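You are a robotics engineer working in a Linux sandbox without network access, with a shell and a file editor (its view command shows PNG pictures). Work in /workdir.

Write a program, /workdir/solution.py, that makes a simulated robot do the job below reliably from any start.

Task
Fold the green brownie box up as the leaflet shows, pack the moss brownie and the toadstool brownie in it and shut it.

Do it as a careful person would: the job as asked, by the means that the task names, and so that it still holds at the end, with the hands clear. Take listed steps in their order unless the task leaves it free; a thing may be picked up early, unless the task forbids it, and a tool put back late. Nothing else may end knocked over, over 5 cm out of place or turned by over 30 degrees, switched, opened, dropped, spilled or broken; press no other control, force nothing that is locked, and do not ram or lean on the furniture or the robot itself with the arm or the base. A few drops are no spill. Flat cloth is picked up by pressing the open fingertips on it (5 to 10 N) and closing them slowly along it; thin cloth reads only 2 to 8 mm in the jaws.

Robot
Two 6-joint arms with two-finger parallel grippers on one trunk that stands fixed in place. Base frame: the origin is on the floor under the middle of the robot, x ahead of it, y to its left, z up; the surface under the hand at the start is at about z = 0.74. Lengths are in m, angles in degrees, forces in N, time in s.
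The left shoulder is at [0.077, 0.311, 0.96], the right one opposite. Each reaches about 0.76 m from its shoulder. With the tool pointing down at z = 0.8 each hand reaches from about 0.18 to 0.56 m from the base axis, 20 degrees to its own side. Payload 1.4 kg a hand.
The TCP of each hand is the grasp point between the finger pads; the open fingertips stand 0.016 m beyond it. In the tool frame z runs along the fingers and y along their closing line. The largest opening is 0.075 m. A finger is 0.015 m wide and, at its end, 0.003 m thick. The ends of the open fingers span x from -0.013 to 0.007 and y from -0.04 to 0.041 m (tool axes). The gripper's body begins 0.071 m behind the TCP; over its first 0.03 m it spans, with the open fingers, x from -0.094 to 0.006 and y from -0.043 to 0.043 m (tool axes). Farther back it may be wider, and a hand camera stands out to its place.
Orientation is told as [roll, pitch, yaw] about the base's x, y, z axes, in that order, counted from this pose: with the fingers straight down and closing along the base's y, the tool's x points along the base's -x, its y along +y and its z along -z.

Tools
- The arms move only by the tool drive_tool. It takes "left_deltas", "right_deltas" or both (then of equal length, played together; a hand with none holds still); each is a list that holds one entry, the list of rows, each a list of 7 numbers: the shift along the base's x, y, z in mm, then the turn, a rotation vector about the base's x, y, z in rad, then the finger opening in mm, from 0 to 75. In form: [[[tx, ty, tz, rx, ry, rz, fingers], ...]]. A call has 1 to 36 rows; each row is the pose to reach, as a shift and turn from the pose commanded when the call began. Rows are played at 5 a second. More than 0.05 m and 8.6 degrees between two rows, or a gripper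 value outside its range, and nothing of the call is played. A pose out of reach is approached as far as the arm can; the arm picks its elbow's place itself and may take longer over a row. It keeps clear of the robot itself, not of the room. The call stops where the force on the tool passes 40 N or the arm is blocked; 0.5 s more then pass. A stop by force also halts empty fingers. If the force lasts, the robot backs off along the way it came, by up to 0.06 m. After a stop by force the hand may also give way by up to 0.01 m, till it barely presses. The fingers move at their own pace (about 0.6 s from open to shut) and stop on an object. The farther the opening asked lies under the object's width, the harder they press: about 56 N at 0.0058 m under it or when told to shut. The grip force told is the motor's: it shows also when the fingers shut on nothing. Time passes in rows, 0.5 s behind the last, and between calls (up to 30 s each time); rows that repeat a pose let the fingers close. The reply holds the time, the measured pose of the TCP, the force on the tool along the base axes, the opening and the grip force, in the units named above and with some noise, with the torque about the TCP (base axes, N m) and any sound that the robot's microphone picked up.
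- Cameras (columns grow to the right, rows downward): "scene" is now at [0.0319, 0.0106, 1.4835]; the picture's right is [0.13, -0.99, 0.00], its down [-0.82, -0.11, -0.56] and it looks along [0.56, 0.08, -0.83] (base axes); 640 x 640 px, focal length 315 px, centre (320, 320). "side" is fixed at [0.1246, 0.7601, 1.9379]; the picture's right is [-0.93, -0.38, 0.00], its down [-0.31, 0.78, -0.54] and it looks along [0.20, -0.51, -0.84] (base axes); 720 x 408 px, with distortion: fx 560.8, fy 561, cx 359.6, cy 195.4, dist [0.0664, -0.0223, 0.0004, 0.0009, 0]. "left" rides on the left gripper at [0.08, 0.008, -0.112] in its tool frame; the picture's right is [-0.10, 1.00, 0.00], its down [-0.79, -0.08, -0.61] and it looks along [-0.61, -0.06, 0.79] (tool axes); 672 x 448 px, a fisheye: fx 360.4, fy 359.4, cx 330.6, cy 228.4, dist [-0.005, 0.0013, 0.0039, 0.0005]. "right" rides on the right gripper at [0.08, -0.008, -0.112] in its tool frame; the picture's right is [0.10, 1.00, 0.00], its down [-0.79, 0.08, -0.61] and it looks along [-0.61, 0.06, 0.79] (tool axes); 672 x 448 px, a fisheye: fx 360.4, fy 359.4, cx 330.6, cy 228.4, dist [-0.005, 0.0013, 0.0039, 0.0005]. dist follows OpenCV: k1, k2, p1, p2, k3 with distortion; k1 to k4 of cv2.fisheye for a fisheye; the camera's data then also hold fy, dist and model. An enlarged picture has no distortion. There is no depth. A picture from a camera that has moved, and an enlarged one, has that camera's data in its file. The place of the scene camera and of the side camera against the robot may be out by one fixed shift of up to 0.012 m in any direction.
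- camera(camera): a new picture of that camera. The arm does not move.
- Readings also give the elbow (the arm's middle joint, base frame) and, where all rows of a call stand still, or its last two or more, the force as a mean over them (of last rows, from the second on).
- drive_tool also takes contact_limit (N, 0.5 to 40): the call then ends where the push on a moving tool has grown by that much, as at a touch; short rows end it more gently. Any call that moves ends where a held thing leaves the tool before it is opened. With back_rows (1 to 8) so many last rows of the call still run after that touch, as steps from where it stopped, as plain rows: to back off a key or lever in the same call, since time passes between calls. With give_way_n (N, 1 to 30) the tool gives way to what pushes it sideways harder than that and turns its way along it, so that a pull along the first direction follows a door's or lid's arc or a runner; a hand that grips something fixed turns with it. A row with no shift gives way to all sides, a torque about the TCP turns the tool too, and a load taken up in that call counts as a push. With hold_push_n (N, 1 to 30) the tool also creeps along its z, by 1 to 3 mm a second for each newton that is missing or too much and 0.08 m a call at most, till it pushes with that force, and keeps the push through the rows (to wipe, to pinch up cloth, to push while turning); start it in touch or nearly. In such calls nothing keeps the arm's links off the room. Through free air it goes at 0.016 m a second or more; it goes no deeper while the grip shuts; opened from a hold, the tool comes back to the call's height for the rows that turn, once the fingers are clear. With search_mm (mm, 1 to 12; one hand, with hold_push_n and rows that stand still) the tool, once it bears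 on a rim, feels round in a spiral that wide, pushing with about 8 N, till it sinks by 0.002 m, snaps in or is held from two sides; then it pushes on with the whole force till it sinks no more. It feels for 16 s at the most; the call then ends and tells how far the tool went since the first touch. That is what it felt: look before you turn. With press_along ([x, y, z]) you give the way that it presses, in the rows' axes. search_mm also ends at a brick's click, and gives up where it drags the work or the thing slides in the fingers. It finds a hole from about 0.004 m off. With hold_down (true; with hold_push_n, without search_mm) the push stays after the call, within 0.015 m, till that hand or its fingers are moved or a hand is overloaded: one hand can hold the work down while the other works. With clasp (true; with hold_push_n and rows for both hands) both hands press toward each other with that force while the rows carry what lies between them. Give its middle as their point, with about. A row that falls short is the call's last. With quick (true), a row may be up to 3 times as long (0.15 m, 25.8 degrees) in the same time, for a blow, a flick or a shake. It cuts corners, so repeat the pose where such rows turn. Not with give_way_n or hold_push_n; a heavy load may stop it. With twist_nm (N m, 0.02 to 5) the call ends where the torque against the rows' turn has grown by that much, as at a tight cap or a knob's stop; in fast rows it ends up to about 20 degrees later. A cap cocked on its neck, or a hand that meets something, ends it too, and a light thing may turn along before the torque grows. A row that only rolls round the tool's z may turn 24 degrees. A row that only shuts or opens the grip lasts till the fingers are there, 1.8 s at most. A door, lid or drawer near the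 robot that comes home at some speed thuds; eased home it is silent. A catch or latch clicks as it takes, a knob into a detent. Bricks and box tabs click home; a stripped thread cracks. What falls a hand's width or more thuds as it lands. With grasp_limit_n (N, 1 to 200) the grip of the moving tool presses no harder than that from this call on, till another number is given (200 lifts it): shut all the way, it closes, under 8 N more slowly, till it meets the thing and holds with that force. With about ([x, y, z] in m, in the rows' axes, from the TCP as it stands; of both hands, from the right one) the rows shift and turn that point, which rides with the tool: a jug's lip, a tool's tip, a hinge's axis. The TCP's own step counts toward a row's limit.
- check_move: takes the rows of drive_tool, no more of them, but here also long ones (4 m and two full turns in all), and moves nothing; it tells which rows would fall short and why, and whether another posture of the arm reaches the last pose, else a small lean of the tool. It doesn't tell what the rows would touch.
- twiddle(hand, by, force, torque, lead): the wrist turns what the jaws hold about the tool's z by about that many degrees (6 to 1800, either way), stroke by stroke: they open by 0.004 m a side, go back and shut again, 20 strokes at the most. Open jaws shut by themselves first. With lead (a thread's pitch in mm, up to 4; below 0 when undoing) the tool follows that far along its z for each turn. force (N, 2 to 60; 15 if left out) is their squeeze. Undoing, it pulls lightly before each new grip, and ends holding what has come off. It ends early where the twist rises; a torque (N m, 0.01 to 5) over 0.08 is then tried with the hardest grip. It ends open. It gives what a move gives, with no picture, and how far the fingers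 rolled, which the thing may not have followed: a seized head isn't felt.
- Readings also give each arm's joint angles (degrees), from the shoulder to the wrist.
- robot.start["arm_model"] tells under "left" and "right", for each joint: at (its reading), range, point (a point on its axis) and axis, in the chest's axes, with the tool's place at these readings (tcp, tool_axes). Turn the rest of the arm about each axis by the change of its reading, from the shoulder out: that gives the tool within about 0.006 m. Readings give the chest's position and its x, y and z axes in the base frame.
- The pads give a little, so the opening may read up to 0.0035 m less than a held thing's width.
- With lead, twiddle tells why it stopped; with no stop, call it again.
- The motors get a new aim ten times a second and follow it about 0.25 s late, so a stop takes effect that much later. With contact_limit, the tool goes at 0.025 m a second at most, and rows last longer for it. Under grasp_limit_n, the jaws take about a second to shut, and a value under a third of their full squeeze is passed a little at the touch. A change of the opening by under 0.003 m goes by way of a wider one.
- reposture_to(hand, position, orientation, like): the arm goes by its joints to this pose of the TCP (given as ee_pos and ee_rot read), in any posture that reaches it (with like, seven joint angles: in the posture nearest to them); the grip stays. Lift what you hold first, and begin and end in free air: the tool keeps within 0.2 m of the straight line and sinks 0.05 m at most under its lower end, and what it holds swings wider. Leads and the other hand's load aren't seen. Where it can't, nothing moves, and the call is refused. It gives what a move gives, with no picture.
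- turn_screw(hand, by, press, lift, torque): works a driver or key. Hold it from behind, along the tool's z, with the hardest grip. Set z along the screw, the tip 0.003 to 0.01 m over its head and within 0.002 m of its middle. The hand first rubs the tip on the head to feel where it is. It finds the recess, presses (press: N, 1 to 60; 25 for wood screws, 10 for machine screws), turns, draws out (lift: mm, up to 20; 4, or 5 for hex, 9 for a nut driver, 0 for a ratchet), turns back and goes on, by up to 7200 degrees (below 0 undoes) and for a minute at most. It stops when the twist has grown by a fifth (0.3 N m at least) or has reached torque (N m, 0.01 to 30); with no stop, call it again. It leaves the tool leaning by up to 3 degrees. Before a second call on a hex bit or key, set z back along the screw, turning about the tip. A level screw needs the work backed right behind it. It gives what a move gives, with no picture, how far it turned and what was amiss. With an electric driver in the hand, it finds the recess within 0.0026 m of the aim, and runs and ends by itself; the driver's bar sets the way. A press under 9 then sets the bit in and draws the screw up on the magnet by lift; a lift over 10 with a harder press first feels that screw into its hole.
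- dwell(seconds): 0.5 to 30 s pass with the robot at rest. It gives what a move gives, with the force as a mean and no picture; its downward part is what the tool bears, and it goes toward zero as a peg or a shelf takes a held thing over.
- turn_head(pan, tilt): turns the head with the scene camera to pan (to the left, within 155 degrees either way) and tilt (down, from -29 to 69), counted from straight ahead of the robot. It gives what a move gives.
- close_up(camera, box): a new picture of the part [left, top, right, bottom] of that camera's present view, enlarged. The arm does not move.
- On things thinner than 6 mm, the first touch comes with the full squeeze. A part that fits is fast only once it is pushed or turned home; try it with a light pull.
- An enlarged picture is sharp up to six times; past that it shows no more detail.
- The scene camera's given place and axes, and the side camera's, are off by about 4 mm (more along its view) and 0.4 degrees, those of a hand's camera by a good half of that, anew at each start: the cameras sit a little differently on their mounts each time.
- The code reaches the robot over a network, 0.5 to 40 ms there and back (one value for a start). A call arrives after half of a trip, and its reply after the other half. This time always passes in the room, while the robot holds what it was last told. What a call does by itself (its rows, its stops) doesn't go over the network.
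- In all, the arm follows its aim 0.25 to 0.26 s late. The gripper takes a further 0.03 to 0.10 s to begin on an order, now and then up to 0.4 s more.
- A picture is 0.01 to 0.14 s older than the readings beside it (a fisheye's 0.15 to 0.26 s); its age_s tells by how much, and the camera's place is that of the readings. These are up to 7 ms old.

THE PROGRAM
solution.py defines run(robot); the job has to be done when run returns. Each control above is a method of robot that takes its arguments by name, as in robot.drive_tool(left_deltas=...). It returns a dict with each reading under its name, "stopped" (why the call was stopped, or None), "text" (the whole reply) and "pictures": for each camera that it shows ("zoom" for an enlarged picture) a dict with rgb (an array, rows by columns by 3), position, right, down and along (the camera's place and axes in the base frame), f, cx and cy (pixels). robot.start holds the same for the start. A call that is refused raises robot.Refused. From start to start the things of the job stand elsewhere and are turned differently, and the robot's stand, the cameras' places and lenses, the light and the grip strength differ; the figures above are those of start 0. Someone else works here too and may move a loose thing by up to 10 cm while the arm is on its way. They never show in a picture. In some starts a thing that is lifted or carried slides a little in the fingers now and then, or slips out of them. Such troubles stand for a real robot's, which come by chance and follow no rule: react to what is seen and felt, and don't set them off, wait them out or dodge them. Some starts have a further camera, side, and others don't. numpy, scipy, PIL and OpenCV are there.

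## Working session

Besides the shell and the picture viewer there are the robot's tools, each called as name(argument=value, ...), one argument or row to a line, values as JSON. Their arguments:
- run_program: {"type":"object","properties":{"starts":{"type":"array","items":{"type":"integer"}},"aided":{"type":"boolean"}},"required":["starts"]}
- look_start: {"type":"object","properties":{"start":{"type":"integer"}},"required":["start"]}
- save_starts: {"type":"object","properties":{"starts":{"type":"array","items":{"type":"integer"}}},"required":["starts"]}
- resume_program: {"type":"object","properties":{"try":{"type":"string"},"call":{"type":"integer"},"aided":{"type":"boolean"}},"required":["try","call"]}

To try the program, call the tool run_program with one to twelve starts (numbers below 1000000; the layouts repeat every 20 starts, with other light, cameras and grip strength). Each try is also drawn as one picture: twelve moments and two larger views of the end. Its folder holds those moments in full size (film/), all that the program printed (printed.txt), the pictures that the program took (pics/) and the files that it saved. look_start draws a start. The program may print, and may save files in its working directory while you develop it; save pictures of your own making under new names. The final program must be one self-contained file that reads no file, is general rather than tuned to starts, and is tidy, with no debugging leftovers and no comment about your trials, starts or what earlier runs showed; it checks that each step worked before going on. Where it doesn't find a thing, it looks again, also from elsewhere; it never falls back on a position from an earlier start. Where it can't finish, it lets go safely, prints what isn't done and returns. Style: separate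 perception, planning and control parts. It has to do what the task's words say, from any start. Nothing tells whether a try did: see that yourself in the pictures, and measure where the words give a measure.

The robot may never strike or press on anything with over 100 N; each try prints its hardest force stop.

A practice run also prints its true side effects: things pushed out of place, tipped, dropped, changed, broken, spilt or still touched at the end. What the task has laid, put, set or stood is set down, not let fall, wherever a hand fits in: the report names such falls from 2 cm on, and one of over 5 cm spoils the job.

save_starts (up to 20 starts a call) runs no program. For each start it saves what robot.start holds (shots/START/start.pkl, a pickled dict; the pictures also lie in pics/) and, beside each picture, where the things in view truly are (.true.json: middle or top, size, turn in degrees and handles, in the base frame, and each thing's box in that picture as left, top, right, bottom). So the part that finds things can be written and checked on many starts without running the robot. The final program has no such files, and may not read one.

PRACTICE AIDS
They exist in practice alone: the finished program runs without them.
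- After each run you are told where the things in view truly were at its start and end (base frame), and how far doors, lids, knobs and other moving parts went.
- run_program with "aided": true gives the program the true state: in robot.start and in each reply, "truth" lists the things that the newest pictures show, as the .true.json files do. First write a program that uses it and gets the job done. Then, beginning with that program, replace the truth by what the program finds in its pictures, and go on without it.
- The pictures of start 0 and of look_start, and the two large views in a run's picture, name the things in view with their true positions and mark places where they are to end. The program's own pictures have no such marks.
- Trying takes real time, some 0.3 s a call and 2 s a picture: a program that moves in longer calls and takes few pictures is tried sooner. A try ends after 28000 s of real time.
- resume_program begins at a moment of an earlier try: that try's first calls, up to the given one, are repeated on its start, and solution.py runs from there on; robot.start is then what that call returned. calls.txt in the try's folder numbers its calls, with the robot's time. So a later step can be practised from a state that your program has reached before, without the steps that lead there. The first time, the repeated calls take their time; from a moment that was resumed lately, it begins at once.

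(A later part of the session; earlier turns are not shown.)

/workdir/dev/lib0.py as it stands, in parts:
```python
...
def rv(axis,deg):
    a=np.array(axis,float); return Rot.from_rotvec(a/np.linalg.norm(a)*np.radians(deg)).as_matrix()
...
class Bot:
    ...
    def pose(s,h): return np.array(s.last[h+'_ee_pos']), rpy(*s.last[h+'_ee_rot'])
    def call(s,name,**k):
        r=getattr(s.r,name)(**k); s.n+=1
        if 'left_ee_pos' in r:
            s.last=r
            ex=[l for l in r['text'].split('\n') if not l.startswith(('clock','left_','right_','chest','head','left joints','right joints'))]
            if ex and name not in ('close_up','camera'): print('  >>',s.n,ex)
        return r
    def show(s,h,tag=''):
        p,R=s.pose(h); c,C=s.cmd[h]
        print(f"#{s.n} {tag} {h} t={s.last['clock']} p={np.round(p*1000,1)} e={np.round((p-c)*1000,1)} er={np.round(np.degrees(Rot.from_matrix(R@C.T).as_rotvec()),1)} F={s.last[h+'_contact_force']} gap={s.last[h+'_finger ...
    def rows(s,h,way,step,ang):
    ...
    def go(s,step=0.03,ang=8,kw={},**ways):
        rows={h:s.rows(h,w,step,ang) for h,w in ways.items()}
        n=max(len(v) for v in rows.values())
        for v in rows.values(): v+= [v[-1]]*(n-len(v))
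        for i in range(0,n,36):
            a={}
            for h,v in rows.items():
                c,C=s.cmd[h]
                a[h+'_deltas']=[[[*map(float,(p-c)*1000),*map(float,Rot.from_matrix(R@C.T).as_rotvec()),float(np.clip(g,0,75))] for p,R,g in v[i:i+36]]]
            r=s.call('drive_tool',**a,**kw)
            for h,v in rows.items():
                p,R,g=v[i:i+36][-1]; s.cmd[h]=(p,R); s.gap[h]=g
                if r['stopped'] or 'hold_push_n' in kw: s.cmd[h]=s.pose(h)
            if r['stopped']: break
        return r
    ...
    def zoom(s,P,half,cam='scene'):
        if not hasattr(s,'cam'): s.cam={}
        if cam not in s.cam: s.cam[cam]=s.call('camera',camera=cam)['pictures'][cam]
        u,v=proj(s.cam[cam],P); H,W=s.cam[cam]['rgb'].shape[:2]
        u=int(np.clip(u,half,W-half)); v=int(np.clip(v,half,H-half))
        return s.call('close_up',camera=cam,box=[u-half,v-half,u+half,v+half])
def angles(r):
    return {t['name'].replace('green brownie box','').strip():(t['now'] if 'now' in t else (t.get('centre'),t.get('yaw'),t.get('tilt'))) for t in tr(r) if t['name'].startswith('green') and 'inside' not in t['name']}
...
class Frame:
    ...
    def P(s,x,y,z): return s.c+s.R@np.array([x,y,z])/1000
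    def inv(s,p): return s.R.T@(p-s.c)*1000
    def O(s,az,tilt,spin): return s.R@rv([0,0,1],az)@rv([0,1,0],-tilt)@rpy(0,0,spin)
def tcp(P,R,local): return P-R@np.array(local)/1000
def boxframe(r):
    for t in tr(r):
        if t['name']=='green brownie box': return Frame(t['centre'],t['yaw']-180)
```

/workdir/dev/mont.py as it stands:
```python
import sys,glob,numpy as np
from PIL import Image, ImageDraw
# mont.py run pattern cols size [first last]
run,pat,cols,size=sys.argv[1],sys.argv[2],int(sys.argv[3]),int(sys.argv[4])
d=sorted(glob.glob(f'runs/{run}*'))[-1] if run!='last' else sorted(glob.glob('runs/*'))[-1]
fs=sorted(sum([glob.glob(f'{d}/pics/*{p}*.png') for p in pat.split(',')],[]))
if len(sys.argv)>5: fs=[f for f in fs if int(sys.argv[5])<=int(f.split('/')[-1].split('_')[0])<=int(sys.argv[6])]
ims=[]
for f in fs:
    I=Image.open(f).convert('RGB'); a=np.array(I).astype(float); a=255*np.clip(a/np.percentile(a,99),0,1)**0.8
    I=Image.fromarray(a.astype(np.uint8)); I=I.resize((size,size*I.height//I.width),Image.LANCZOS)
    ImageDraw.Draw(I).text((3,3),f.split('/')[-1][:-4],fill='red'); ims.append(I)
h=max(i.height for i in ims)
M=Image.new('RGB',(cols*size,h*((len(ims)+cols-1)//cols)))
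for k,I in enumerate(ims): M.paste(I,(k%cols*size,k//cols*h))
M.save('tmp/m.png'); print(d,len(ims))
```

```bash
cd /workdir
python3 - <<'EOF'
s=open('dev/lib0.py').read()
s=s.replace("if r['stopped'] or 'hold_push_n' in kw:","if r['stopped'] or 'hold_push_n' in kw or 'out of reach' in r['text']:")
s=s.replace("if r['stopped']: break","if r['stopped'] or 'out of reach' in r['text']: break")
open('dev/lib0.py','w').write(s)
EOF
cat > dev/e2.py <<'EOF'
def run(robot):
    b=Bot(robot); F=boxframe(robot.start)
    b.call('turn_head',pan=-10,tilt=69)
    def look(tag,h='right'):
        b.show(h,tag)
        p,R=b.pose(h)
        r=b.zoom(F.P(-60,0,30),70); a=angles(r)
        print('    tip',np.round(F.inv(p+R@np.array(tip)/1000),1),{k:v for k,v in a.items() if v})
    RL=F.O(-80,35,0)
    RR=F.O(0,35,90)
    s=np.sign((RR[:,1])[2])*-1
    tip=[0,s*39,16]
    b.go(left=[(tcp(F.P(45,100,190),RL,[0,0,16]),RL,0)],right=[(tcp(F.P(-165,-40,120),RR,tip),RR,75)])
    b.go(left=[(tcp(F.P(45,50,20),RL,[0,0,16]),RL,0)],right=[(tcp(F.P(-155,-40,20),RR,tip),RR,75)])
    b.show('left'); look('above')
    for z in (10,5,0,-5,-10):
        b.go(left=[(tcp(F.P(45,50,z),RL,[0,0,16]),RL,0)]*3,right=[(tcp(F.P(-155,-40,z+4),RR,tip),RR,75)]*3)
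        b.show('left',z); b.show('right',z)
    b.call('camera',camera='right')
    look('down')
    for x in (-145,-135,-128,-122):
        b.go(step=.004,right=[(tcp(F.P(x,-40,-4),RR,tip),RR,75)]); look(x)
    b.call('camera',camera='right')
    for a in (8,16,30,45,60,75,90,105,120):
        r=50; t=np.radians(a)
        b.go(step=.004,right=[(tcp(F.P(-71.5-r*np.cos(t),-40,r*np.sin(t)),RR,tip),RR,75)]); look(a)
    b.go(step=.01,right=[(tcp(F.P(-150,-40,70),RR,tip),RR,75)]); look('back')
    b.call('dwell',seconds=10); look('wait')
EOF
cat dev/lib0.py dev/e2.py > solution.py
```

```text
(no output)
```

run_program(
  starts=[2],
  aided=true,
)

```text
start 2: the program ran to its end; ended at 38 s after 43 calls; force stops 0; side effects: none; picture: runs/006_start2/film.png
truly, at the start (base frame, m): green brownie box middle [0.368, -0.106, 0.741], turned -179.0 degrees; moss brownie middle [0.259, 0.208, 0.758], turned -93.0 degrees; green brownie box inside top [0.368, -0.108, 0.743], turned -179.0 degrees; toadstool brownie middle [0.379, 0.202, 0.758], turned -93.0 degrees; green brownie box right side middle [0.265, -0.109, 0.741], turned to -0.0 degrees (shut 90.0, open 0.0); green brownie box front wall middle [0.366, -0.003, 0.741], turned to -0.0 degrees (shut 90.0, open 0.0); green brownie box right front ear middle [0.263, -0.011, 0.741], turned to -0.0 degrees (shut 90.0, open 0.0); green brownie box wall top middle [0.366, 0.032, 0.741], turned to -0.0 degrees (shut 90.0, open 0.0); green brownie box inner wall middle [0.365, 0.066, 0.741], turned to -0.0 degrees (shut 90.0, open 0.0); green brownie box right back ear middle [0.267, -0.206, 0.741], turned to 0.0 degrees (shut 90.0, open 0.0); green brownie box back wall middle [0.371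, -0.21, 0.741], turned to -0.0 degrees (shut 90.0, open 0.0); green brownie box left side middle [0.472, -0.104, 0.741], turned to -0.0 degrees (shut 90.0, open 0.0); green brownie box left front ear middle [0.469, -0.007, 0.741], turned to -0.0 degrees (shut 90.0, open 0.0); marble brownie board middle [0.319, 0.205, 0.744], turned -93.0 degrees; green brownie box left back ear middle [0.473, -0.202, 0.741], turned to 0.0 degrees (shut 90.0, open 0.0); green brownie box lid middle [0.373, -0.308, 0.741], turned to -0.0 degrees (shut 90.0, open 0.0)
truly, at the end (base frame, m): green brownie box middle [0.368, -0.106, 0.741], turned -179.0 degrees; moss brownie middle [0.259, 0.208, 0.758], turned -93.0 degrees; green brownie box inside top [0.368, -0.108, 0.743], turned -179.0 degrees; toadstool brownie middle [0.379, 0.202, 0.758], turned -93.0 degrees; green brownie box front wall middle [0.366, -0.003, 0.741], turned to -0.0 degrees (shut 90.0, open 0.0); green brownie box left front ear middle [0.469, -0.007, 0.741], turned to -0.0 degrees (shut 90.0, open 0.0); green brownie box wall top middle [0.366, 0.032, 0.741], turned to -0.0 degrees (shut 90.0, open 0.0); green brownie box left side middle [0.472, -0.104, 0.741], turned to -0.0 degrees (shut 90.0, open 0.0); green brownie box right side middle [0.265, -0.109, 0.741], turned to -0.0 degrees (shut 90.0, open 0.0); green brownie box inner wall middle [0.365, 0.066, 0.741], turned to -0.0 degrees (shut 90.0, open 0.0); green brownie box right back ear middle [0.267, -0.206, 0.741], turned to 0.0 degrees (shut 90.0, open 0.0); green brownie box right front ear middle [0.263, -0.011, 0.741], turned to -0.0 degrees (shut 90.0, open 0.0); green brownie box back wall middle [0.371, -0.21, 0.741], turned to -0.0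 degrees (shut 90.0, open 0.0); green brownie box left back ear middle [0.473, -0.202, 0.741], turned to 0.0 degrees (shut 90.0, open 0.0); green brownie box right lid wing middle [0.282, -0.313, 0.741], turned to 0.0 degrees (shut 90.0, open 0.0); green brownie box lid middle [0.373, -0.308, 0.741], turned to -0.0 degrees (shut 90.0, open 0.0)
truly, parts that move: green brownie box right side turns from 90 (shut) to 0 (open) degrees: -0 at the start, -0 to -0 on the way, -0 at the end; green brownie box front wall turns from 90 (shut) to 0 (open) degrees: -0 at the start, -0 to -0 on the way, -0 at the end; green brownie box right front ear turns from 90 (shut) to 0 (open) degrees: -0 at the start, -0 to -0 on the way, -0 at the end; green brownie box wall top turns from 90 (shut) to 0 (open) degrees: -0 at the start, -0 to -0 on the way, -0 at the end; green brownie box inner wall turns from 90 (shut) to 0 (open) degrees: -0 at the start, -0 to -0 on the way, -0 at the end; green brownie box right back ear turns from 90 (shut) to 0 (open) degrees: 0 at the start, 0 to 0 on the way, 0 at the end; green brownie box back wall turns from 90 (shut) to 0 (open) degrees: -0 at the start, -0 to -0 on the way, -0 at the end; green brownie box left side turns from 90 (shut) to 0 (open) degrees: -0 at the start, -0 to -0 on the way, -0 at the end
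[-1.2, 1.1, 2.9] gap=75.0 g=0.0 stop=None
    tip [-164.1  -36.8   88.2] {'': ([0.368, -0.106, 0.741], -179.0, 0)}
  >> 26 ["right hand out of reach, approached as far as the arm can: row 1 (row 1: the arm would meet the robot's body; short by 0.004 m and 0.0 degrees)"]
#26 30 right t=14.5 p=[ 227.8 -146.   863.4] e=[0. 0. 0.] er=[0. 0. 0.] F=[-1.3, 0.8, 2.7] gap=75.0 g=0.0 stop=None
    tip [-164.1  -36.8   88.2] {'': ([0.368, -0.106, 0.741], -179.0, 0)}
  >> 28 ["right hand out of reach, approached as far as the arm can: row 1 (row 1: the arm would meet the robot's body; short by 0.004 m and 0.0 degrees)"]
#28 45 right t=15.3 p=[ 227.7 -146.1  863.4] e=[0. 0. 0.] er=[0. 0. 0.] F=[-0.9, 0.7, 2.6] gap=75.0 g=0.0 stop=None
    tip [-164.2  -36.9   88.2] {'': ([0.368, -0.106, 0.741], -179.0, 0)}
  >> 30 ["right hand out of reach, approached as far as the arm can: row 1 (row 1: the arm would meet the robot's body; short by 0.004 m and 0.0 degrees)"]
#30 60 right t=16.1 p=[ 227.6 -146.2  863.3] e=[0. 0. 0.] er=[0. 0. 0.] F=[-1.3, 0.4, 1.7] gap=75.0 g=0.1 stop=None
    tip [-164.3  -37.    88.1] {'': ([0.368, -0.106, 0.741], -179.0, 0)}
#32 75 right t=21.2 p=[ 303.6 -156.9  821.5] e=[-3.4 -9.8 -2.3] er=[-1.9 -0.5 -0.4] F=[-4.2, -2.8, 1.7] gap=75.0 g=0.0 stop=None
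    tip [-87.7 -50.8  45.8] {'': ([0.368, -0.106, 0.741], -179.0, 0)}
#34 90 right t=22.6 p=[ 316.9 -156.6  823. ] e=[-3.1 -9.8 -2.5] er=[-1.8 -0.6 -0.5] F=[-5.1, -3.2, 1.3] gap=75.0 g=0.1 stop=None
    tip [-74.4 -50.6  47.3] {'': ([0.368, -0.106, 0.741], -179.0, 0)}
#36 105 right t=23.9 p=[ 328.4 -155.9  820.7] e=[-4.5 -9.3 -3.1] er=[-1.8 -0.4 -0.4] F=[-4.7, -3.1, 2.1] gap=75.0 g=0.0 stop=None
    tip [-63.  -50.2  45.1] {'': ([0.368, -0.106, 0.741], -179.0, 0)}
#38 120 right t=25.3 p=[ 340.4 -156.2  816.6] e=[-4.6 -9.8 -2.2] er=[-1.8 -0.4 -0.4] F=[-4.7, -3.4, 2.1] gap=75.0 g=0.1 stop=None
    tip [-51.  -50.7  41. ] {'': ([0.368, -0.106, 0.741], -179.0, 0)}
  >> 40 ["right hand out of reach, approached as far as the arm can: row 10 (row 10: the arm would meet the robot's body; short by 0.004 m and 0.0 degrees)"]
#40 back right t=27.9 p=[ 260.4 -143.7  839.4] e=[0. 0. 0.] er=[0. 0. 0.] F=[3.5, 4.4, -2.3] gap=75.0 g=0.1 stop=None
    tip [-130.9  -36.4   63.8] {'': ([0.368, -0.106, 0.741], -179.0, 0)}
#42 wait right t=38.4 p=[ 259.  -145.7  838.9] e=[-1.4 -2.  -0.5] er=[-0.2  0.1 -0.4] F=[3.7, 3.8, -1.9] gap=75.0 g=0.0 stop=None
    tip [-132.4  -38.3   63.4] {'': ([0.368, -0.106, 0.741], -179.0, 0)}
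```

```bash
cd /workdir; head -36 runs/006*/printed.txt | cut -c1-200; python3 dev/mont.py 006 zoom 5 300
```

```text
  >> 3 ["right hand out of reach, approached as far as the arm can: row 2 (row 2: the arm would meet the robot's body; short by 0.017 m and 0.0 degrees)"]
#3  left t=5.3 p=[409.4  -6.9 893.1] e=[0. 0. 0.] er=[0. 0. 0.] F=[1.6, 0.6, 2.3] gap=0.0 g=43.3 stop=None
#3 above right t=5.3 p=[ 226.4 -148.   863.7] e=[0. 0. 0.] er=[0. 0. 0.] F=[-1.6, 1.6, 2.6] gap=75.0 g=0.0 stop=None
    tip [-165.6  -39.1   88.6] {'': ([0.368, -0.106, 0.741], -179.0, 0)}
  >> 6 ["right hand out of reach, approached as far as the arm can: row 1 (row 1: the arm would meet the robot's body; short by 0.025 m and 0.0 degrees)"]
#6 10 left t=6.2 p=[411.8 -18.6 869.9] e=[0. 0. 0.] er=[0. 0. 0.] F=[1.0, 0.1, 2.5] gap=0.0 g=42.4 stop=None
#6 10 right t=6.2 p=[ 227.7 -145.5  863.9] e=[0. 0. 0.] er=[0. 0. 0.] F=[-1.0, 0.7, 2.9] gap=75.0 g=0.1 stop=None
  >> 7 ["right hand out of reach, approached as far as the arm can: row 1 (row 1: the arm would meet the robot's body; short by 0.026 m and 0.0 degrees)"]
#7 5 left t=6.9 p=[411.7 -25.  842.3] e=[0. 0. 0.] er=[0. 0. 0.] F=[1.4, 0.5, 1.5] gap=0.0 g=43.0 stop=None
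#7 5 right t=6.9 p=[ 227.7 -145.6  863.8] e=[0. 0. 0.] er=[0. 0. 0.] F=[-1.9, 1.9, 1.8] gap=75.0 g=0.0 stop=None
  >> 8 ["right hand out of reach, approached as far as the arm can: row 1 (row 1: the arm would meet the robot's body; short by 0.028 m and 0.0 degrees)"]
#8 0 left t=7.6 p=[412.8 -32.2 822.6] e=[0. 0. 0.] er=[0. 0. 0.] F=[1.4, -1.0, 1.9] gap=0.0 g=43.0 stop=None
#8 0 right t=7.6 p=[ 227.7 -145.6  863.8] e=[0. 0. 0.] er=[0. 0. 0.] F=[-1.6, 1.1, 3.7] gap=75.0 g=0.1 stop=None
  >> 9 ["right hand out of reach, approached as far as the arm can: row 1 (row 1: the arm would meet the robot's body; short by 0.03 m and 0.0 degrees)"]
#9 -5 left t=8.4 p=[411.3 -36.3 796.8] e=[0. 0. 0.] er=[0. 0. 0.] F=[1.5, 0.7, 1.8] gap=0.0 g=43.4 stop=None
#9 -5 right t=8.4 p=[ 227.7 -145.7  863.8] e=[0. 0. 0.] er=[0. 0. 0.] F=[-1.8, 1.3, 3.3] gap=75.0 g=0.0 stop=None
  >> 10 ["right hand out of reach, approached as far as the arm can: row 1 (row 1: the arm would meet the robot's body; short by 0.023 m and 0.0 degrees)"]
#10 -10 left t=9.1 p=[410.7 -39.5 767.8] e=[0. 0. 0.] er=[0. 0. 0.] F=[1.8, -0.3, 2.4] gap=0.0 g=43.0 stop=None
#10 -10 right t=9.1 p=[ 227.7 -145.8  863.7] e=[0. 0. 0.] er=[0. 0. 0.] F=[-1.6, 2.3, 2.8] gap=75.0 g=0.1 stop=None
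#11 down right t=9.1 p=[ 227.7 -145.8  863.7] e=[0. 0. 0.] er=[0. 0. 0.] F=[-1.6, 2.3, 2.8] gap=75.0 g=0.1 stop=None
    tip [-164.2  -36.7   88.5] {'': ([0.368, -0.106, 0.741], -179.0, 0)}
  >> 13 ["right hand out of reach, approached as far as the arm can: row 1 (row 1: the arm would meet the robot's body; short by 0.004 m and 0.0 degrees)"]
#13 -145 right t=9.9 p=[ 227.8 -145.6  863.7] e=[0. 0. 0.] er=[0. 0. 0.] F=[-1.4, -0.1, 3.1] gap=75.0 g=0.0 stop=None
    tip [-164.1  -36.4   88.5] {'': ([0.368, -0.106, 0.741], -179.0, 0)}
  >> 15 ["right hand out of reach, approached as far as the arm can: row 1 (row 1: the arm would meet the robot's body; short by 0.004 m and 0.0 degrees)"]
#15 -135 right t=10.7 p=[ 227.8 -145.6  863.6] e=[0. 0. 0.] er=[0. 0. 0.] F=[-1.7, 0.6, 3.2] gap=75.0 g=0.1 stop=None
    tip [-164.1  -36.4   88.4] {'': ([0.368, -0.106, 0.741], -179.0, 0)}
  >> 17 ["right hand out of reach, approached as far as the arm can: row 1 (row 1: the arm would meet the robot's body; short by 0.004 m and 0.0 degrees)"]
#17 -128 right t=11.4 p=[ 227.8 -145.7  863.6] e=[0. 0. 0.] er=[0. 0. 0.] F=[-0.9, 1.2, 3.3] gap=75.0 g=0.2 stop=None
    tip [-164.1  -36.5   88.4] {'': ([0.368, -0.106, 0.741], -179.0, 0)}
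  >> 19 ["right hand out of reach, approached as far as the arm can: row 1 (row 1: the arm would meet the robot's body; short by 0.004 m and 0.0 degrees)"]
#19 -122 right t=12.2 p=[ 227.8 -145.8  863.5] e=[0. 0. 0.] er=[0. 0. 0.] F=[-1.7, 0.7, 2.3] gap=75.0 g=0.1 stop=None
    tip [-164.1  -36.6   88.3] {'': ([0.368, -0.106, 0.741], -179.0, 0)}
  >> 22 ["right hand out of reach, approached as far as the arm can: row 1 (row 1: the arm would meet the robot's body; short by 0.004 m and 0.0 degrees)"]
#22 8 right t=13.0 p=[ 227.8 -145.9  863.5] e=[0. 0. 0.] er=[0. 0. 0.] F=[-0.4, 0.9, 2.4] gap=75.0 g=0.0 stop=None
    tip [-164.1  -36.8   88.3] {'': ([0.368, -0.106, 0.741], -179.0, 0)}
runs/006_start2 17
```

View /workdir/tmp/m.png

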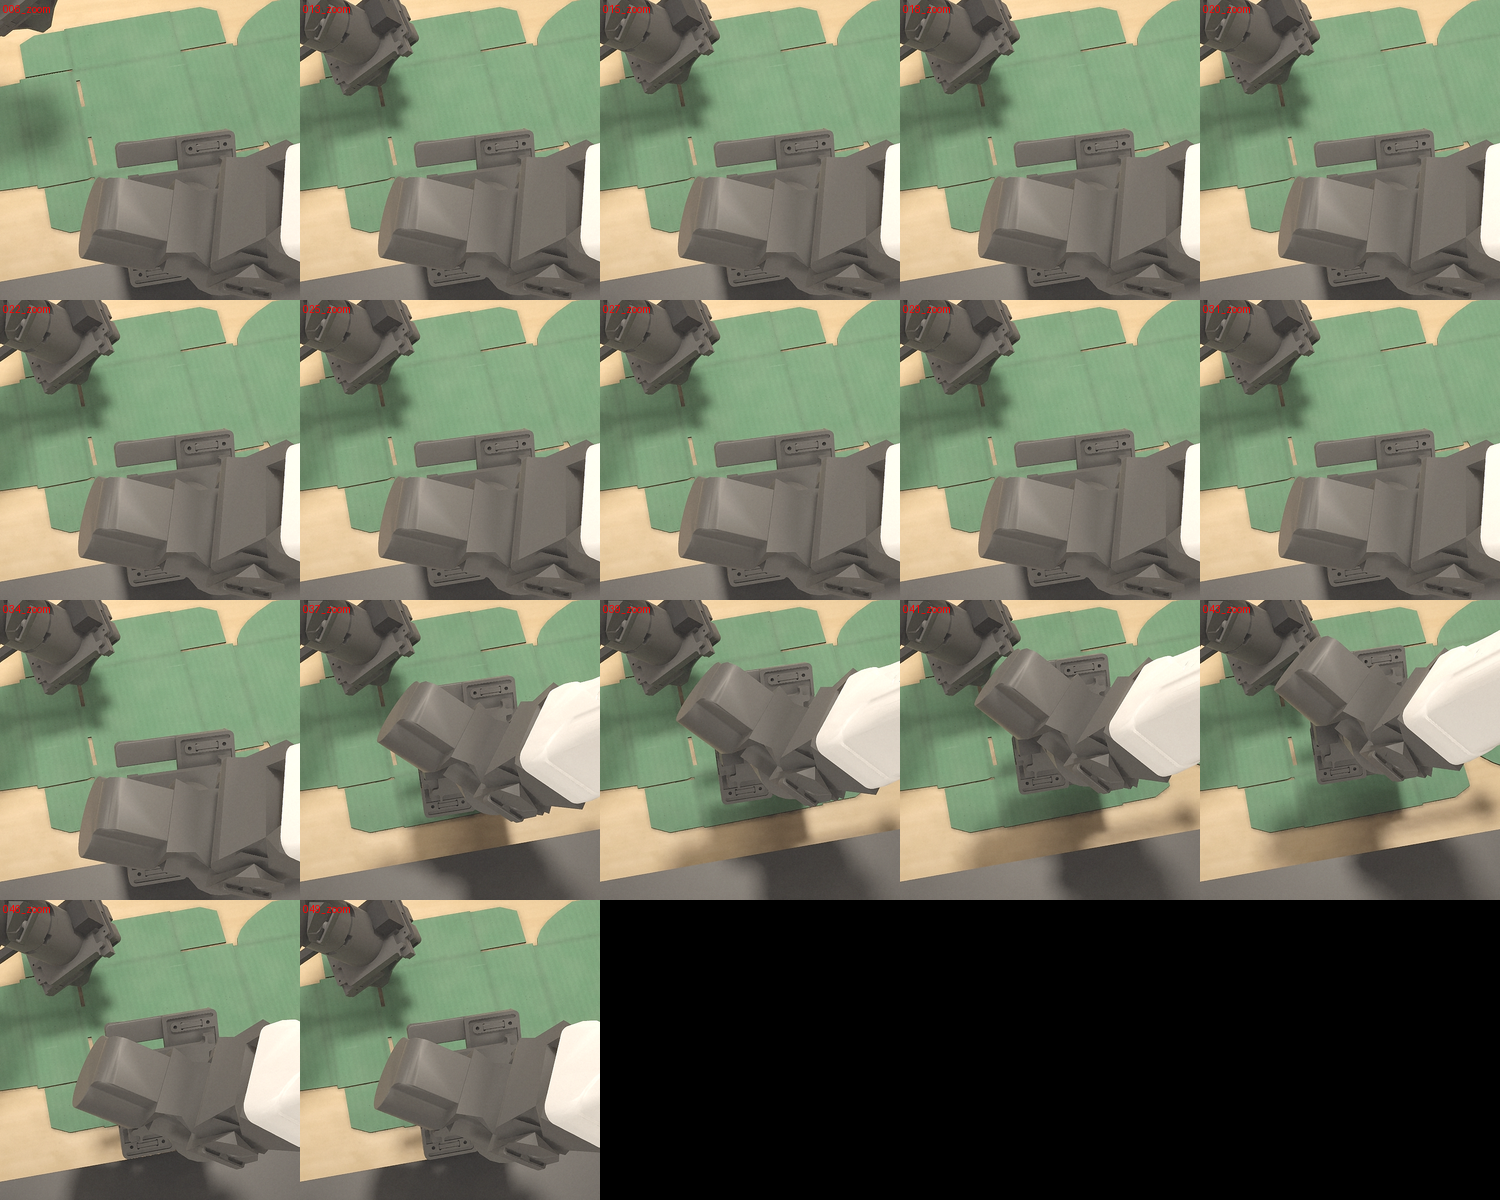

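```bash
cd /workdir; python3 - <<'EOF'
s=open('dev/lib0.py').read()
s=s.replace("            if r['stopped'] or 'out of reach' in r['text']: break","            if 'out of reach' in r['text'] and s.strict: raise SystemError('short')\n            if r['stopped'] or 'out of reach' in r['text']: break")
s=s.replace("s.n=0\n","s.n=0; s.strict=True\n")
s=s.replace("""        print(f"#{s.n} {tag} {h} t={s.last['clock']} p={np.round(p*1000,1)} e={np.round((p-c)*1000,1)} er={np.round(np.degrees(Rot.from_matrix(R@C.T).as_rotvec()),1)} F={s.last[h+'_contact_force']} gap={s.last[h+'_finger_gap']*1000:.1f} g={s.last[h+'_grip_force']} stop={s.last['stopped']}")""",
"""        print(f"#{s.n} {tag} {h[0]} e={fm((p-c)*1000)} F={fm(s.last[h+'_contact_force'])} gap={s.last[h+'_finger_gap']*1000:.0f} {s.last['stopped'] or ''}",*more)""")
s=s.replace("def show(s,h,tag=''):","def show(s,h,tag='',*more):")
s+='''
def fm(v,n=0): return '('+' '.join(f'%.{n}f'%x for x in v)+')'
def short(r):
    a=angles(r); o=[]
    for k,v in a.items():
        if k=='': o.append(f'box{fm(np.array(v[0])*1000)}y{v[1]:.0f}t{v[2]}')
        elif abs(v)>0.5: o.append(''.join(w[0] for w in k.split())+f'={v:.0f}')
    return ' '.join(o)
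'''
open('dev/lib0.py','w').write(s)
EOF
cat > dev/e2.py <<'EOF'
def run(robot):
    b=Bot(robot); F=boxframe(robot.start)
    b.call('turn_head',pan=-10,tilt=69)
    def look(tag,h='right'):
        p,R=b.pose(h)
        r=b.zoom(F.P(-60,0,30),60,'side')
        b.show(h,tag,fm(F.inv(p+R@np.array(tip)/1000)),short(r))
    RL=F.O(-60,35,0)
    RR=F.O(0,30,90)
    s=np.sign((RR[:,1])[2])*-1
    tip=[0,s*39,16]
    b.go(left=[(tcp(F.P(45,100,190),RL,[0,0,16]),RL,0)],right=[(tcp(F.P(-165,-40,120),RR,tip),RR,75)])
    b.go(left=[(tcp(F.P(45,50,20),RL,[0,0,16]),RL,0)],right=[(tcp(F.P(-155,-40,20),RR,tip),RR,75)])
    for z in (10,5,0,-5,-10):
        b.go(left=[(tcp(F.P(45,50,z),RL,[0,0,16]),RL,0)]*3,right=[(tcp(F.P(-155,-40,z+4),RR,tip),RR,75)]*3)
        b.show('left',z); b.show('right',z)
    for x in (-145,-135,-128,-122):
        b.go(step=.004,right=[(tcp(F.P(x,-40,-4),RR,tip),RR,75)]); look(x)
    b.call('camera',camera='right')
    for a in (8,16,30,45,60,75,90,105,120):
        r=50; t=np.radians(a)
        b.go(step=.004,right=[(tcp(F.P(-71.5-r*np.cos(t),-40,r*np.sin(t)),RR,tip),RR,75)]); look(a)
    b.go(step=.01,right=[(tcp(F.P(-150,-40,70),RR,tip),RR,75)]); look('back')
    b.call('dwell',seconds=10); look('wait')
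EOF
cat dev/lib0.py dev/e2.py > solution.py
```

```text
(no output)
```

run_program(
  starts=[13],
  aided=true,
)

```text
start 13: the program ran to its end; ended at 43 s after 40 calls; force stops 0; side effects: bake box is still touched; picture: runs/007_start13/film.png
truly, at the start (base frame, m): green brownie box middle [0.447, -0.144, 0.741], turned 179.0 degrees; moss brownie middle [0.452, 0.139, 0.758], turned -88.0 degrees; green brownie box inside top [0.447, -0.145, 0.743], turned 179.0 degrees; toadstool brownie middle [0.572, 0.142, 0.758], turned -88.0 degrees; green brownie box right side middle [0.344, -0.141, 0.741], turned to -0.0 degrees (shut 90.0, open 0.0); green brownie box right back ear middle [0.342, -0.239, 0.741], turned to 0.0 degrees (shut 90.0, open 0.0); green brownie box back wall middle [0.445, -0.247, 0.741], turned to -0.0 degrees (shut 90.0, open 0.0); cottage door middle [0.458, 0.422, 0.775], turned -90.0 degrees; wafer ridge roll middle [0.348, 0.37, 0.76], turned 0.0 degrees; green brownie box right front ear middle [0.347, -0.043, 0.741], turned to -0.0 degrees (shut 90.0, open 0.0); marble wafer board middle [0.348, 0.37, 0.748], turned -90.0 degrees; green brownie box right lid wing middle [0.352, -0.346, 0.741], turned to 0.0 degrees (shut 90.0, open 0.0); forked fir half middle [0.508, 0.412, 0.788], turned -90.0 degrees; green brownie box front wall middle [0.45, -0.04, 0.741], turned to -0.0 degrees (shut 90.0, open 0.0); green brownie box lid middle [0.442, -0.345, 0.741], turned to -0.0 degrees (shut 90.0, open 0.0); green brownie box left side middle [0.55, -0.146, 0.741], turned to -0.0 degrees (shut 90.0, open 0.0)
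truly, at the end (base frame, m): green brownie box middle [0.448, -0.145, 0.741], turned 178.0 degrees; moss brownie middle [0.452, 0.139, 0.758], turned -88.0 degrees; green brownie box inside top [0.448, -0.146, 0.743], turned 178.0 degrees; toadstool brownie middle [0.572, 0.142, 0.758], turned -88.0 degrees; green brownie box front wall middle [0.451, -0.041, 0.741], turned to 0.0 degrees (shut 90.0, open 0.0); green brownie box left front ear middle [0.554, -0.05, 0.741], turned to 0.0 degrees (shut 90.0, open 0.0); green brownie box left side middle [0.551, -0.147, 0.741], turned to 0.0 degrees (shut 90.0, open 0.0); green brownie box wall top middle [0.452, -0.006, 0.742], turned to -0.0 degrees (shut 90.0, open 0.0); green brownie box right side middle [0.345, -0.142, 0.742], turned to -0.0 degrees (shut 90.0, open 0.0); green brownie box right back ear middle [0.342, -0.239, 0.742], turned to -0.0 degrees (shut 90.0, open 0.0); green brownie box inner wall middle [0.453, 0.028, 0.742], turned to -0.0 degrees (shut 90.0, open 0.0); green brownie box right front ear middle [0.348, -0.044, 0.741], turned to 0.0 degrees (shut 90.0, open 0.0); green brownie box back wall middle [0.445, -0.248, 0.742], turned to 0.0 degrees (shut 90.0, open 0.0); green brownie box left back ear middle [0.548, -0.245, 0.742], turned to 0.0 degrees (shut 90.0, open 0.0); green brownie box right lid wing middle [0.352, -0.347, 0.742], turned to -0.0 degrees (shut 90.0, open 0.0); green brownie box lid middle [0.442, -0.346, 0.742], turned to -0.0 degrees (shut 90.0, open 0.0)
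truly, parts that move: green brownie box right side turns from 90 (shut) to 0 (open) degrees: -0 at the start, -0 to -0 on the way, -0 at the end; green brownie box right back ear turns from 90 (shut) to 0 (open) degrees: 0 at the start, 0 to 0 on the way, -0 at the end; green brownie box back wall turns from 90 (shut) to 0 (open) degrees: -0 at the start, -0 to -0 on the way, 0 at the end; green brownie box right front ear turns from 90 (shut) to 0 (open) degrees: -0 at the start, -0 to -0 on the way, 0 at the end; green brownie box right lid wing turns from 90 (shut) to 0 (open) degrees: 0 at the start, 0 to 0 on the way, -0 at the end; green brownie box front wall turns from 90 (shut) to 0 (open) degrees: -0 at the start, -0 to -0 on the way, 0 at the end; green brownie box lid turns from 90 (shut) to 0 (open) degrees: -0 at the start, -0 to -0 on the way, -0 at the end; green brownie box left side turns from 90 (shut) to 0 (open) degrees: -0 at the start, -0 to -0 on the way, 0 at the end
#4 10 l e=(3 -3 21) F=(0 0 3) gap=0 
#4 10 r e=(1 6 3) F=(-2 1 4) gap=75 
#5 5 l e=(3 -3 20) F=(-1 1 4) gap=0 
#5 5 r e=(1 5 3) F=(-1 1 3) gap=75 
#6 0 l e=(3 -3 18) F=(0 1 3) gap=0 
#6 0 r e=(1 5 3) F=(0 1 4) gap=75 
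#7 -5 l e=(3 -3 15) F=(-0 1 2) gap=0 
#7 -5 r e=(0 4 4) F=(-1 1 4) gap=75 
#8 -10 l e=(3 -3 18) F=(-5 4 5) gap=0 
#8 -10 r e=(0 4 6) F=(-4 1 12) gap=75 
#11 -145 r e=(-8 4 4) F=(-12 1 16) gap=75  (-154 -36 0) box(447 -144 741)y179t0
#13 -135 r e=(-17 4 3) F=(-16 2 21) gap=75  (-153 -36 -0) box(447 -144 741)y179t0
#15 -128 r e=(-22 4 2) F=(-16 2 22) gap=75  (-153 -36 -0) box(447 -144 741)y179t0
#17 -122 r e=(-28 5 1) F=(-18 2 23) gap=75  (-153 -36 -0) box(447 -144 741)y179t0
#20 8 r e=(-28 4 -10) F=(-13 4 12) gap=75  (-153 -36 0) box(447 -144 741)y179t0
#22 16 r e=(-10 -3 -7) F=(-2 -1 -2) gap=75  (-131 -43 7) box(448 -144 741)y178t0
#24 30 r e=(-6 1 -10) F=(-0 -0 -5) gap=75  (-122 -39 16) box(448 -144 741)y178t0
#26 45 r e=(-6 0 -9) F=(-1 0 -5) gap=75  (-113 -40 27) box(448 -144 741)y178t0
#28 60 r e=(-7 -1 -10) F=(-2 0 -5) gap=75  (-104 -41 33) box(448 -144 741)y178t0
#30 75 r e=(-5 -2 -6) F=(-2 -0 -2) gap=75  (-90 -42 42) box(448 -144 741)y178t0
#32 90 r e=(-1 -0 2) F=(-6 -2 1) gap=75  (-72 -39 52) box(448 -144 741)y178t0
#34 105 r e=(-1 -1 3) F=(-6 -2 1) gap=75  (-59 -40 51) box(448 -144 741)y178t0
#36 120 r e=(-4 -1 2) F=(-6 -2 1) gap=75  (-50 -41 46) box(448 -144 741)y178t0
#38 back r e=(5 7 -2) F=(5 3 -2) gap=75  (-145 -33 68) box(448 -144 741)y178t0
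#40 wait r e=(4 5 -2) F=(4 2 -2) gap=75  (-147 -35 68) box(448 -145 741)y178t0
```

```bash
cd /workdir
cat >> dev/lib0.py <<'EOF'
def settle(b,h,p,R,g=None,tol=0.0015,n=4):
    for i in range(n):
        q,Q=b.pose(h); c,C=b.cmd[h]
        if np.linalg.norm(q-p)<tol: break
        b.go(**{h:[(c+p-q,R@Q.T@C if i==0 else C,g)]})
def nudge(b,h,d,g=None,step=0.004,**kw):
    c,C=b.cmd[h]; return b.go(step=step,kw=kw,**{h:[(c+np.array(d),C,g)]})
def press(b,h,n,rows=5,**kw):
    c,C=b.cmd[h]; return b.go(kw=dict(hold_push_n=n,press_along=[0,0,-1],**kw),**{h:[(c,C,None)]*rows})
EOF
cat > dev/e2.py <<'EOF'
def run(robot):
    b=Bot(robot); F=boxframe(robot.start)
    b.call('turn_head',pan=-10,tilt=69)
    def look(tag,h='right'):
        p,R=b.pose(h)
        r=b.zoom(F.P(-60,0,30),60,'side')
        b.show(h,tag,fm(F.inv(p+R@np.array(tip)/1000),1),short(r))
    RL=F.O(-60,35,0)
    RR=F.O(0,30,90)
    s=np.sign((RR[:,1])[2])*-1
    tip=[0,s*39,16]
    b.go(left=[(tcp(F.P(45,100,190),RL,[0,0,16]),RL,0)],right=[(tcp(F.P(-165,-40,120),RR,tip),RR,75)])
    b.go(left=[(tcp(F.P(45,50,20),RL,[0,0,16]),RL,0)],right=[(tcp(F.P(-145,-40,20),RR,tip),RR,75)])
    settle(b,'left',tcp(F.P(45,50,12),RL,[0,0,16]),RL); b.show('left')
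    press(b,'left',10,hold_down=True); p,R=b.pose('left'); b.show('left','',fm(F.inv(p+R[:,2]*.016),1))
    settle(b,'right',tcp(F.P(-143,-40,8),RR,tip),RR); look('above')
    press(b,'right',3); look('down')
    b.call('camera',camera='right')
    nudge(b,'right',F.R@[.008,0,0]); look('pre')
    nudge(b,'right',F.R@[.008,0,0]); look('pre')
    for k in range(7):
        nudge(b,'right',F.R@[.002,0,.003],step=.001); look(k)
    b.call('camera',camera='right')
    for k in range(8):
        nudge(b,'right',F.R@[.008,0,.006 if k<4 else 0],step=.002); look(k)
    b.go(step=.01,right=[(tcp(F.P(-150,-40,70),RR,tip),RR,75)]); look('back')
    b.call('dwell',seconds=10); look('wait')
EOF
cat dev/lib0.py dev/e2.py > solution.py
```

```text
(no output)
```

run_program(
  starts=[13],
  aided=true,
)

```text
start 13: the program ran to its end; ended at 53 s after 55 calls; force stops 0; side effects: bake box is still touched; picture: runs/008_start13/film.png
truly, at the start (base frame, m): green brownie box middle [0.447, -0.144, 0.741], turned 179.0 degrees; moss brownie middle [0.452, 0.139, 0.758], turned -88.0 degrees; green brownie box inside top [0.447, -0.145, 0.743], turned 179.0 degrees; toadstool brownie middle [0.572, 0.142, 0.758], turned -88.0 degrees; green brownie box right side middle [0.344, -0.141, 0.741], turned to -0.0 degrees (shut 90.0, open 0.0); green brownie box right back ear middle [0.342, -0.239, 0.741], turned to 0.0 degrees (shut 90.0, open 0.0); green brownie box back wall middle [0.445, -0.247, 0.741], turned to -0.0 degrees (shut 90.0, open 0.0); cottage door middle [0.458, 0.422, 0.775], turned -90.0 degrees; wafer ridge roll middle [0.348, 0.37, 0.76], turned 0.0 degrees; green brownie box right front ear middle [0.347, -0.043, 0.741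], turned to -0.0 degrees (shut 90.0, open 0.0); marble wafer board middle [0.348, 0.37, 0.748], turned -90.0 degrees; green brownie box right lid wing middle [0.352, -0.346, 0.741], turned to 0.0 degrees (shut 90.0, open 0.0); forked fir half middle [0.508, 0.412, 0.788], turned -90.0 degrees; green brownie box front wall middle [0.45, -0.04, 0.741], turned to -0.0 degrees (shut 90.0, open 0.0); green brownie box lid middle [0.442, -0.345, 0.741], turned to -0.0 degrees (shut 90.0, open 0.0); green brownie box left side middle [0.55, -0.146, 0.741], turned to -0.0 degrees (shut 90.0, open 0.0)
truly, at the end (base frame, m): green brownie box middle [0.456, -0.152, 0.741], turned 177.0 degrees; moss brownie middle [0.452, 0.139, 0.758], turned -88.0 degrees; green brownie box inside top [0.456, -0.154, 0.743], turned 177.0 degrees; toadstool brownie middle [0.572, 0.142, 0.758], turned -88.0 degrees; green brownie box front wall middle [0.461, -0.049, 0.741], turned to 0.0 degrees (shut 90.0, open 0.0); green brownie box left front ear middle [0.564, -0.06, 0.742], turned to 0.0 degrees (shut 90.0, open 0.0); green brownie box left side middle [0.559, -0.158, 0.741], turned to 0.0 degrees (shut 90.0, open 0.0); green brownie box wall top middle [0.463, -0.014, 0.742], turned to -0.0 degrees (shut 90.0, open 0.0); green brownie box right side middle [0.353, -0.147, 0.742], turned to 0.0 degrees (shut 90.0, open 0.0); green brownie box right back ear middle [0.348, -0.244, 0.742], turned to 0.0 degrees (shut 90.0, open 0.0); green brownie box inner wall middle [0.465, 0.02, 0.742], turned to -0.0 degrees (shut 90.0, open 0.0); green brownie box right front ear middle [0.358, -0.049, 0.742], turned to 0.0 degrees (shut 90.0, open 0.0); green brownie box left back ear middle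 [0.553, -0.255, 0.742], turned to 0.0 degrees (shut 90.0, open 0.0); green brownie box back wall middle [0.45, -0.255, 0.742], turned to 0.0 degrees (shut 90.0, open 0.0); green brownie box right lid wing middle [0.355, -0.352, 0.742], turned to 0.0 degrees (shut 90.0, open 0.0); green brownie box lid middle [0.445, -0.353, 0.742], turned to -0.0 degrees (shut 90.0, open 0.0)
truly, parts that move: green brownie box right side turns from 90 (shut) to 0 (open) degrees: -0 at the start, -0 to -0 on the way, 0 at the end; green brownie box right back ear turns from 90 (shut) to 0 (open) degrees: 0 at the start, 0 to 0 on the way, 0 at the end; green brownie box back wall turns from 90 (shut) to 0 (open) degrees: -0 at the start, -0 to -0 on the way, 0 at the end; green brownie box right front ear turns from 90 (shut) to 0 (open) degrees: -0 at the start, -0 to -0 on the way, 0 at the end; green brownie box right lid wing turns from 90 (shut) to 0 (open) degrees: 0 at the start, 0 to 0 on the way, 0 at the end; green brownie box front wall turns from 90 (shut) to 0 (open) degrees: -0 at the start, -0 to -0 on the way, 0 at the end; green brownie box lid turns from 90 (shut) to 0 (open) degrees: -0 at the start, -0 to -0 on the way, -0 at the end; green brownie box left side turns from 90 (shut) to 0 (open) degrees: -0 at the start, -0 to -0 on the way, 0 at the end
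#7  l e=(7 -2 11) F=(6 -4 3) gap=0 
#8  l e=(0 0 0) F=(-0 1 6) gap=0  (50.5 45.7 8.7)
#13 above r e=(-1 -3 1) F=(-3 -3 1) gap=75  (-142.8 -41.1 7.0) box(454 -150 741)y177t0
#15 down r e=(0 0 0) F=(-6 -3 14) gap=75  (-145.8 -44.7 0.3) box(454 -150 741)y177t0
#18 pre r e=(-7 -0 -1) F=(-12 -1 18) gap=75  (-144.9 -45.3 -0.2) box(454 -151 741)y177t0
#20 pre r e=(-13 0 -2) F=(-14 -1 20) gap=75  (-144.4 -45.7 -0.4) box(454 -151 741)y177t0
#22 0 r e=(-15 0 -5) F=(-15 1 18) gap=75  (-144.2 -45.7 -0.2) box(454 -151 741)y177t0
#24 1 r e=(-17 0 -8) F=(-13 1 15) gap=75  (-144.0 -45.6 -0.0) box(455 -151 741)y177t0
#26 2 r e=(-18 0 -11) F=(-13 -0 12) gap=75  (-144.0 -45.6 0.1) box(455 -151 741)y177t0
#28 3 r e=(-20 0 -14) F=(-12 -0 9) gap=75  (-144.0 -45.5 0.4) box(455 -151 741)y177t0
#30 4 r e=(-21 -0 -17) F=(-10 0 5) gap=75  (-143.8 -45.5 0.6) box(455 -151 741)y177t0
#32 5 r e=(-4 5 -12) F=(-4 -1 0) gap=75  (-122.2 -39.1 6.9) box(455 -151 741)y177t0
#34 6 r e=(-3 6 -13) F=(-3 -1 -2) gap=75  (-119.5 -38.0 8.3) box(455 -151 741)y177t0
#37 0 r e=(-0 7 -14) F=(-2 -1 -3) gap=75  (-108.6 -36.5 13.7) box(455 -152 741)y177t0
#39 1 r e=(-1 5 -15) F=(-2 0 -5) gap=75  (-101.5 -39.3 18.1) box(455 -152 741)y177t0
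#41 2 r e=(-2 5 -16) F=(-1 -1 -4) gap=75  (-93.9 -39.3 23.2) box(455 -152 741)y177t0
#43 3 r e=(-2 4 -16) F=(-1 1 -5) gap=75  (-85.8 -40.4 29.2) box(455 -152 741)y177t0
#45 4 r e=(1 5 -10) F=(-4 -0 -1) gap=75  (-74.5 -38.5 35.1) box(455 -152 741)y177t0
#47 5 r e=(5 7 -4) F=(-6 -2 1) gap=75  (-62.4 -36.8 41.1) box(455 -152 741)y177t0
#49 6 r e=(3 6 -4) F=(-6 -2 2) gap=75  (-56.1 -37.5 40.5) box(455 -152 741)y177t0
#51 7 r e=(3 8 -3) F=(-6 -3 1) gap=75  (-48.3 -36.0 41.2) box(455 -152 741)y177t0
#53 back r e=(9 13 -9) F=(4 3 -2) gap=75  (-140.9 -26.6 61.3) box(456 -152 741)y177t0
#55 wait r e=(8 12 -9) F=(4 2 -2) gap=75  (-142.3 -27.6 60.8) box(456 -152 741)y177t0
```

```bash
cd /workdir; ls runs; ls runs/008*/pics | grep right.png; python3 dev/mont.py 008 right 2 672 1 99
```

```text
002_start5
003_start5
004_start2
005_start2
006_start2
007_start13
008_start13
000_right.png
018_right.png
040_right.png
runs/008_start13 2
```

View /workdir/tmp/m.png

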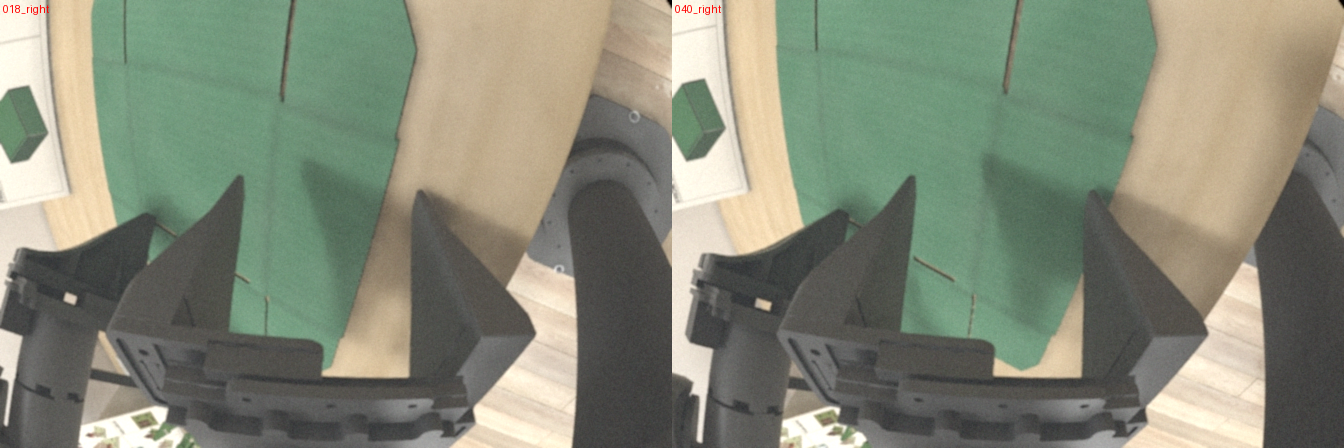

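```bash
cd /workdir
cat > dev/e3.py <<'EOF'
def run(robot):
    b=Bot(robot); F=boxframe(robot.start)
    b.call('turn_head',pan=-10,tilt=69)
    def look(tag,h='right'):
        p,R=b.pose(h)
        r=b.zoom(F.P(-60,0,30),60,'side')
        b.show(h,tag,fm(F.inv(p+R@np.array(tin)/1000),1),fm(F.inv(p+R@np.array(tout)/1000),1),'g',b.last[h+'_grip_force'],short(r))
    RR=F.O(0,0,90)
    s=np.sign((F.R.T@RR[:,1])[0])
    tin=[0,s*37.5,16]; tout=[0,-s*37.5,16]
    b.go(right=[(tcp(F.P(-140,0,120),RR,tout),RR,75),(tcp(F.P(-140,0,25),RR,tout),RR,75)])
    settle(b,'right',tcp(F.P(-140,0,14),RR,tout),RR,tol=.001); look('above')
    b.call('camera',camera='right')
    press(b,'right',6); look('down')
    b.call('camera',camera='right')
    c,C=b.cmd['right']
    b.go(kw=dict(grasp_limit_n=6),right=[(c,C,0)]); look('shut')
    b.call('camera',camera='right')
    p,R=b.pose('right'); g=b.last['right_finger_gap']*1000
    tin=[0,s*g/2,16]; tout=[0,-s*g/2,16]
    for k in range(6):
        c,C=b.cmd['right']; piv=c+C@np.array(tin)/1000
        for j in (1,):
            Q=rv(F.R[:,1],8)@C
            b.go(ang=2,right=[(tcp(piv,Q,tin),Q,0)])
        look(k)
    b.call('camera',camera='right')
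    c,C=b.cmd['right']
    b.go(right=[(c,C,75)]*3); look('open')
    nudge(b,'right',[0,0,.06],step=.02); look('up')
    b.call('dwell',seconds=10); look('wait')
EOF
cat dev/lib0.py dev/e3.py > solution.py
```

```text
(no output)
```

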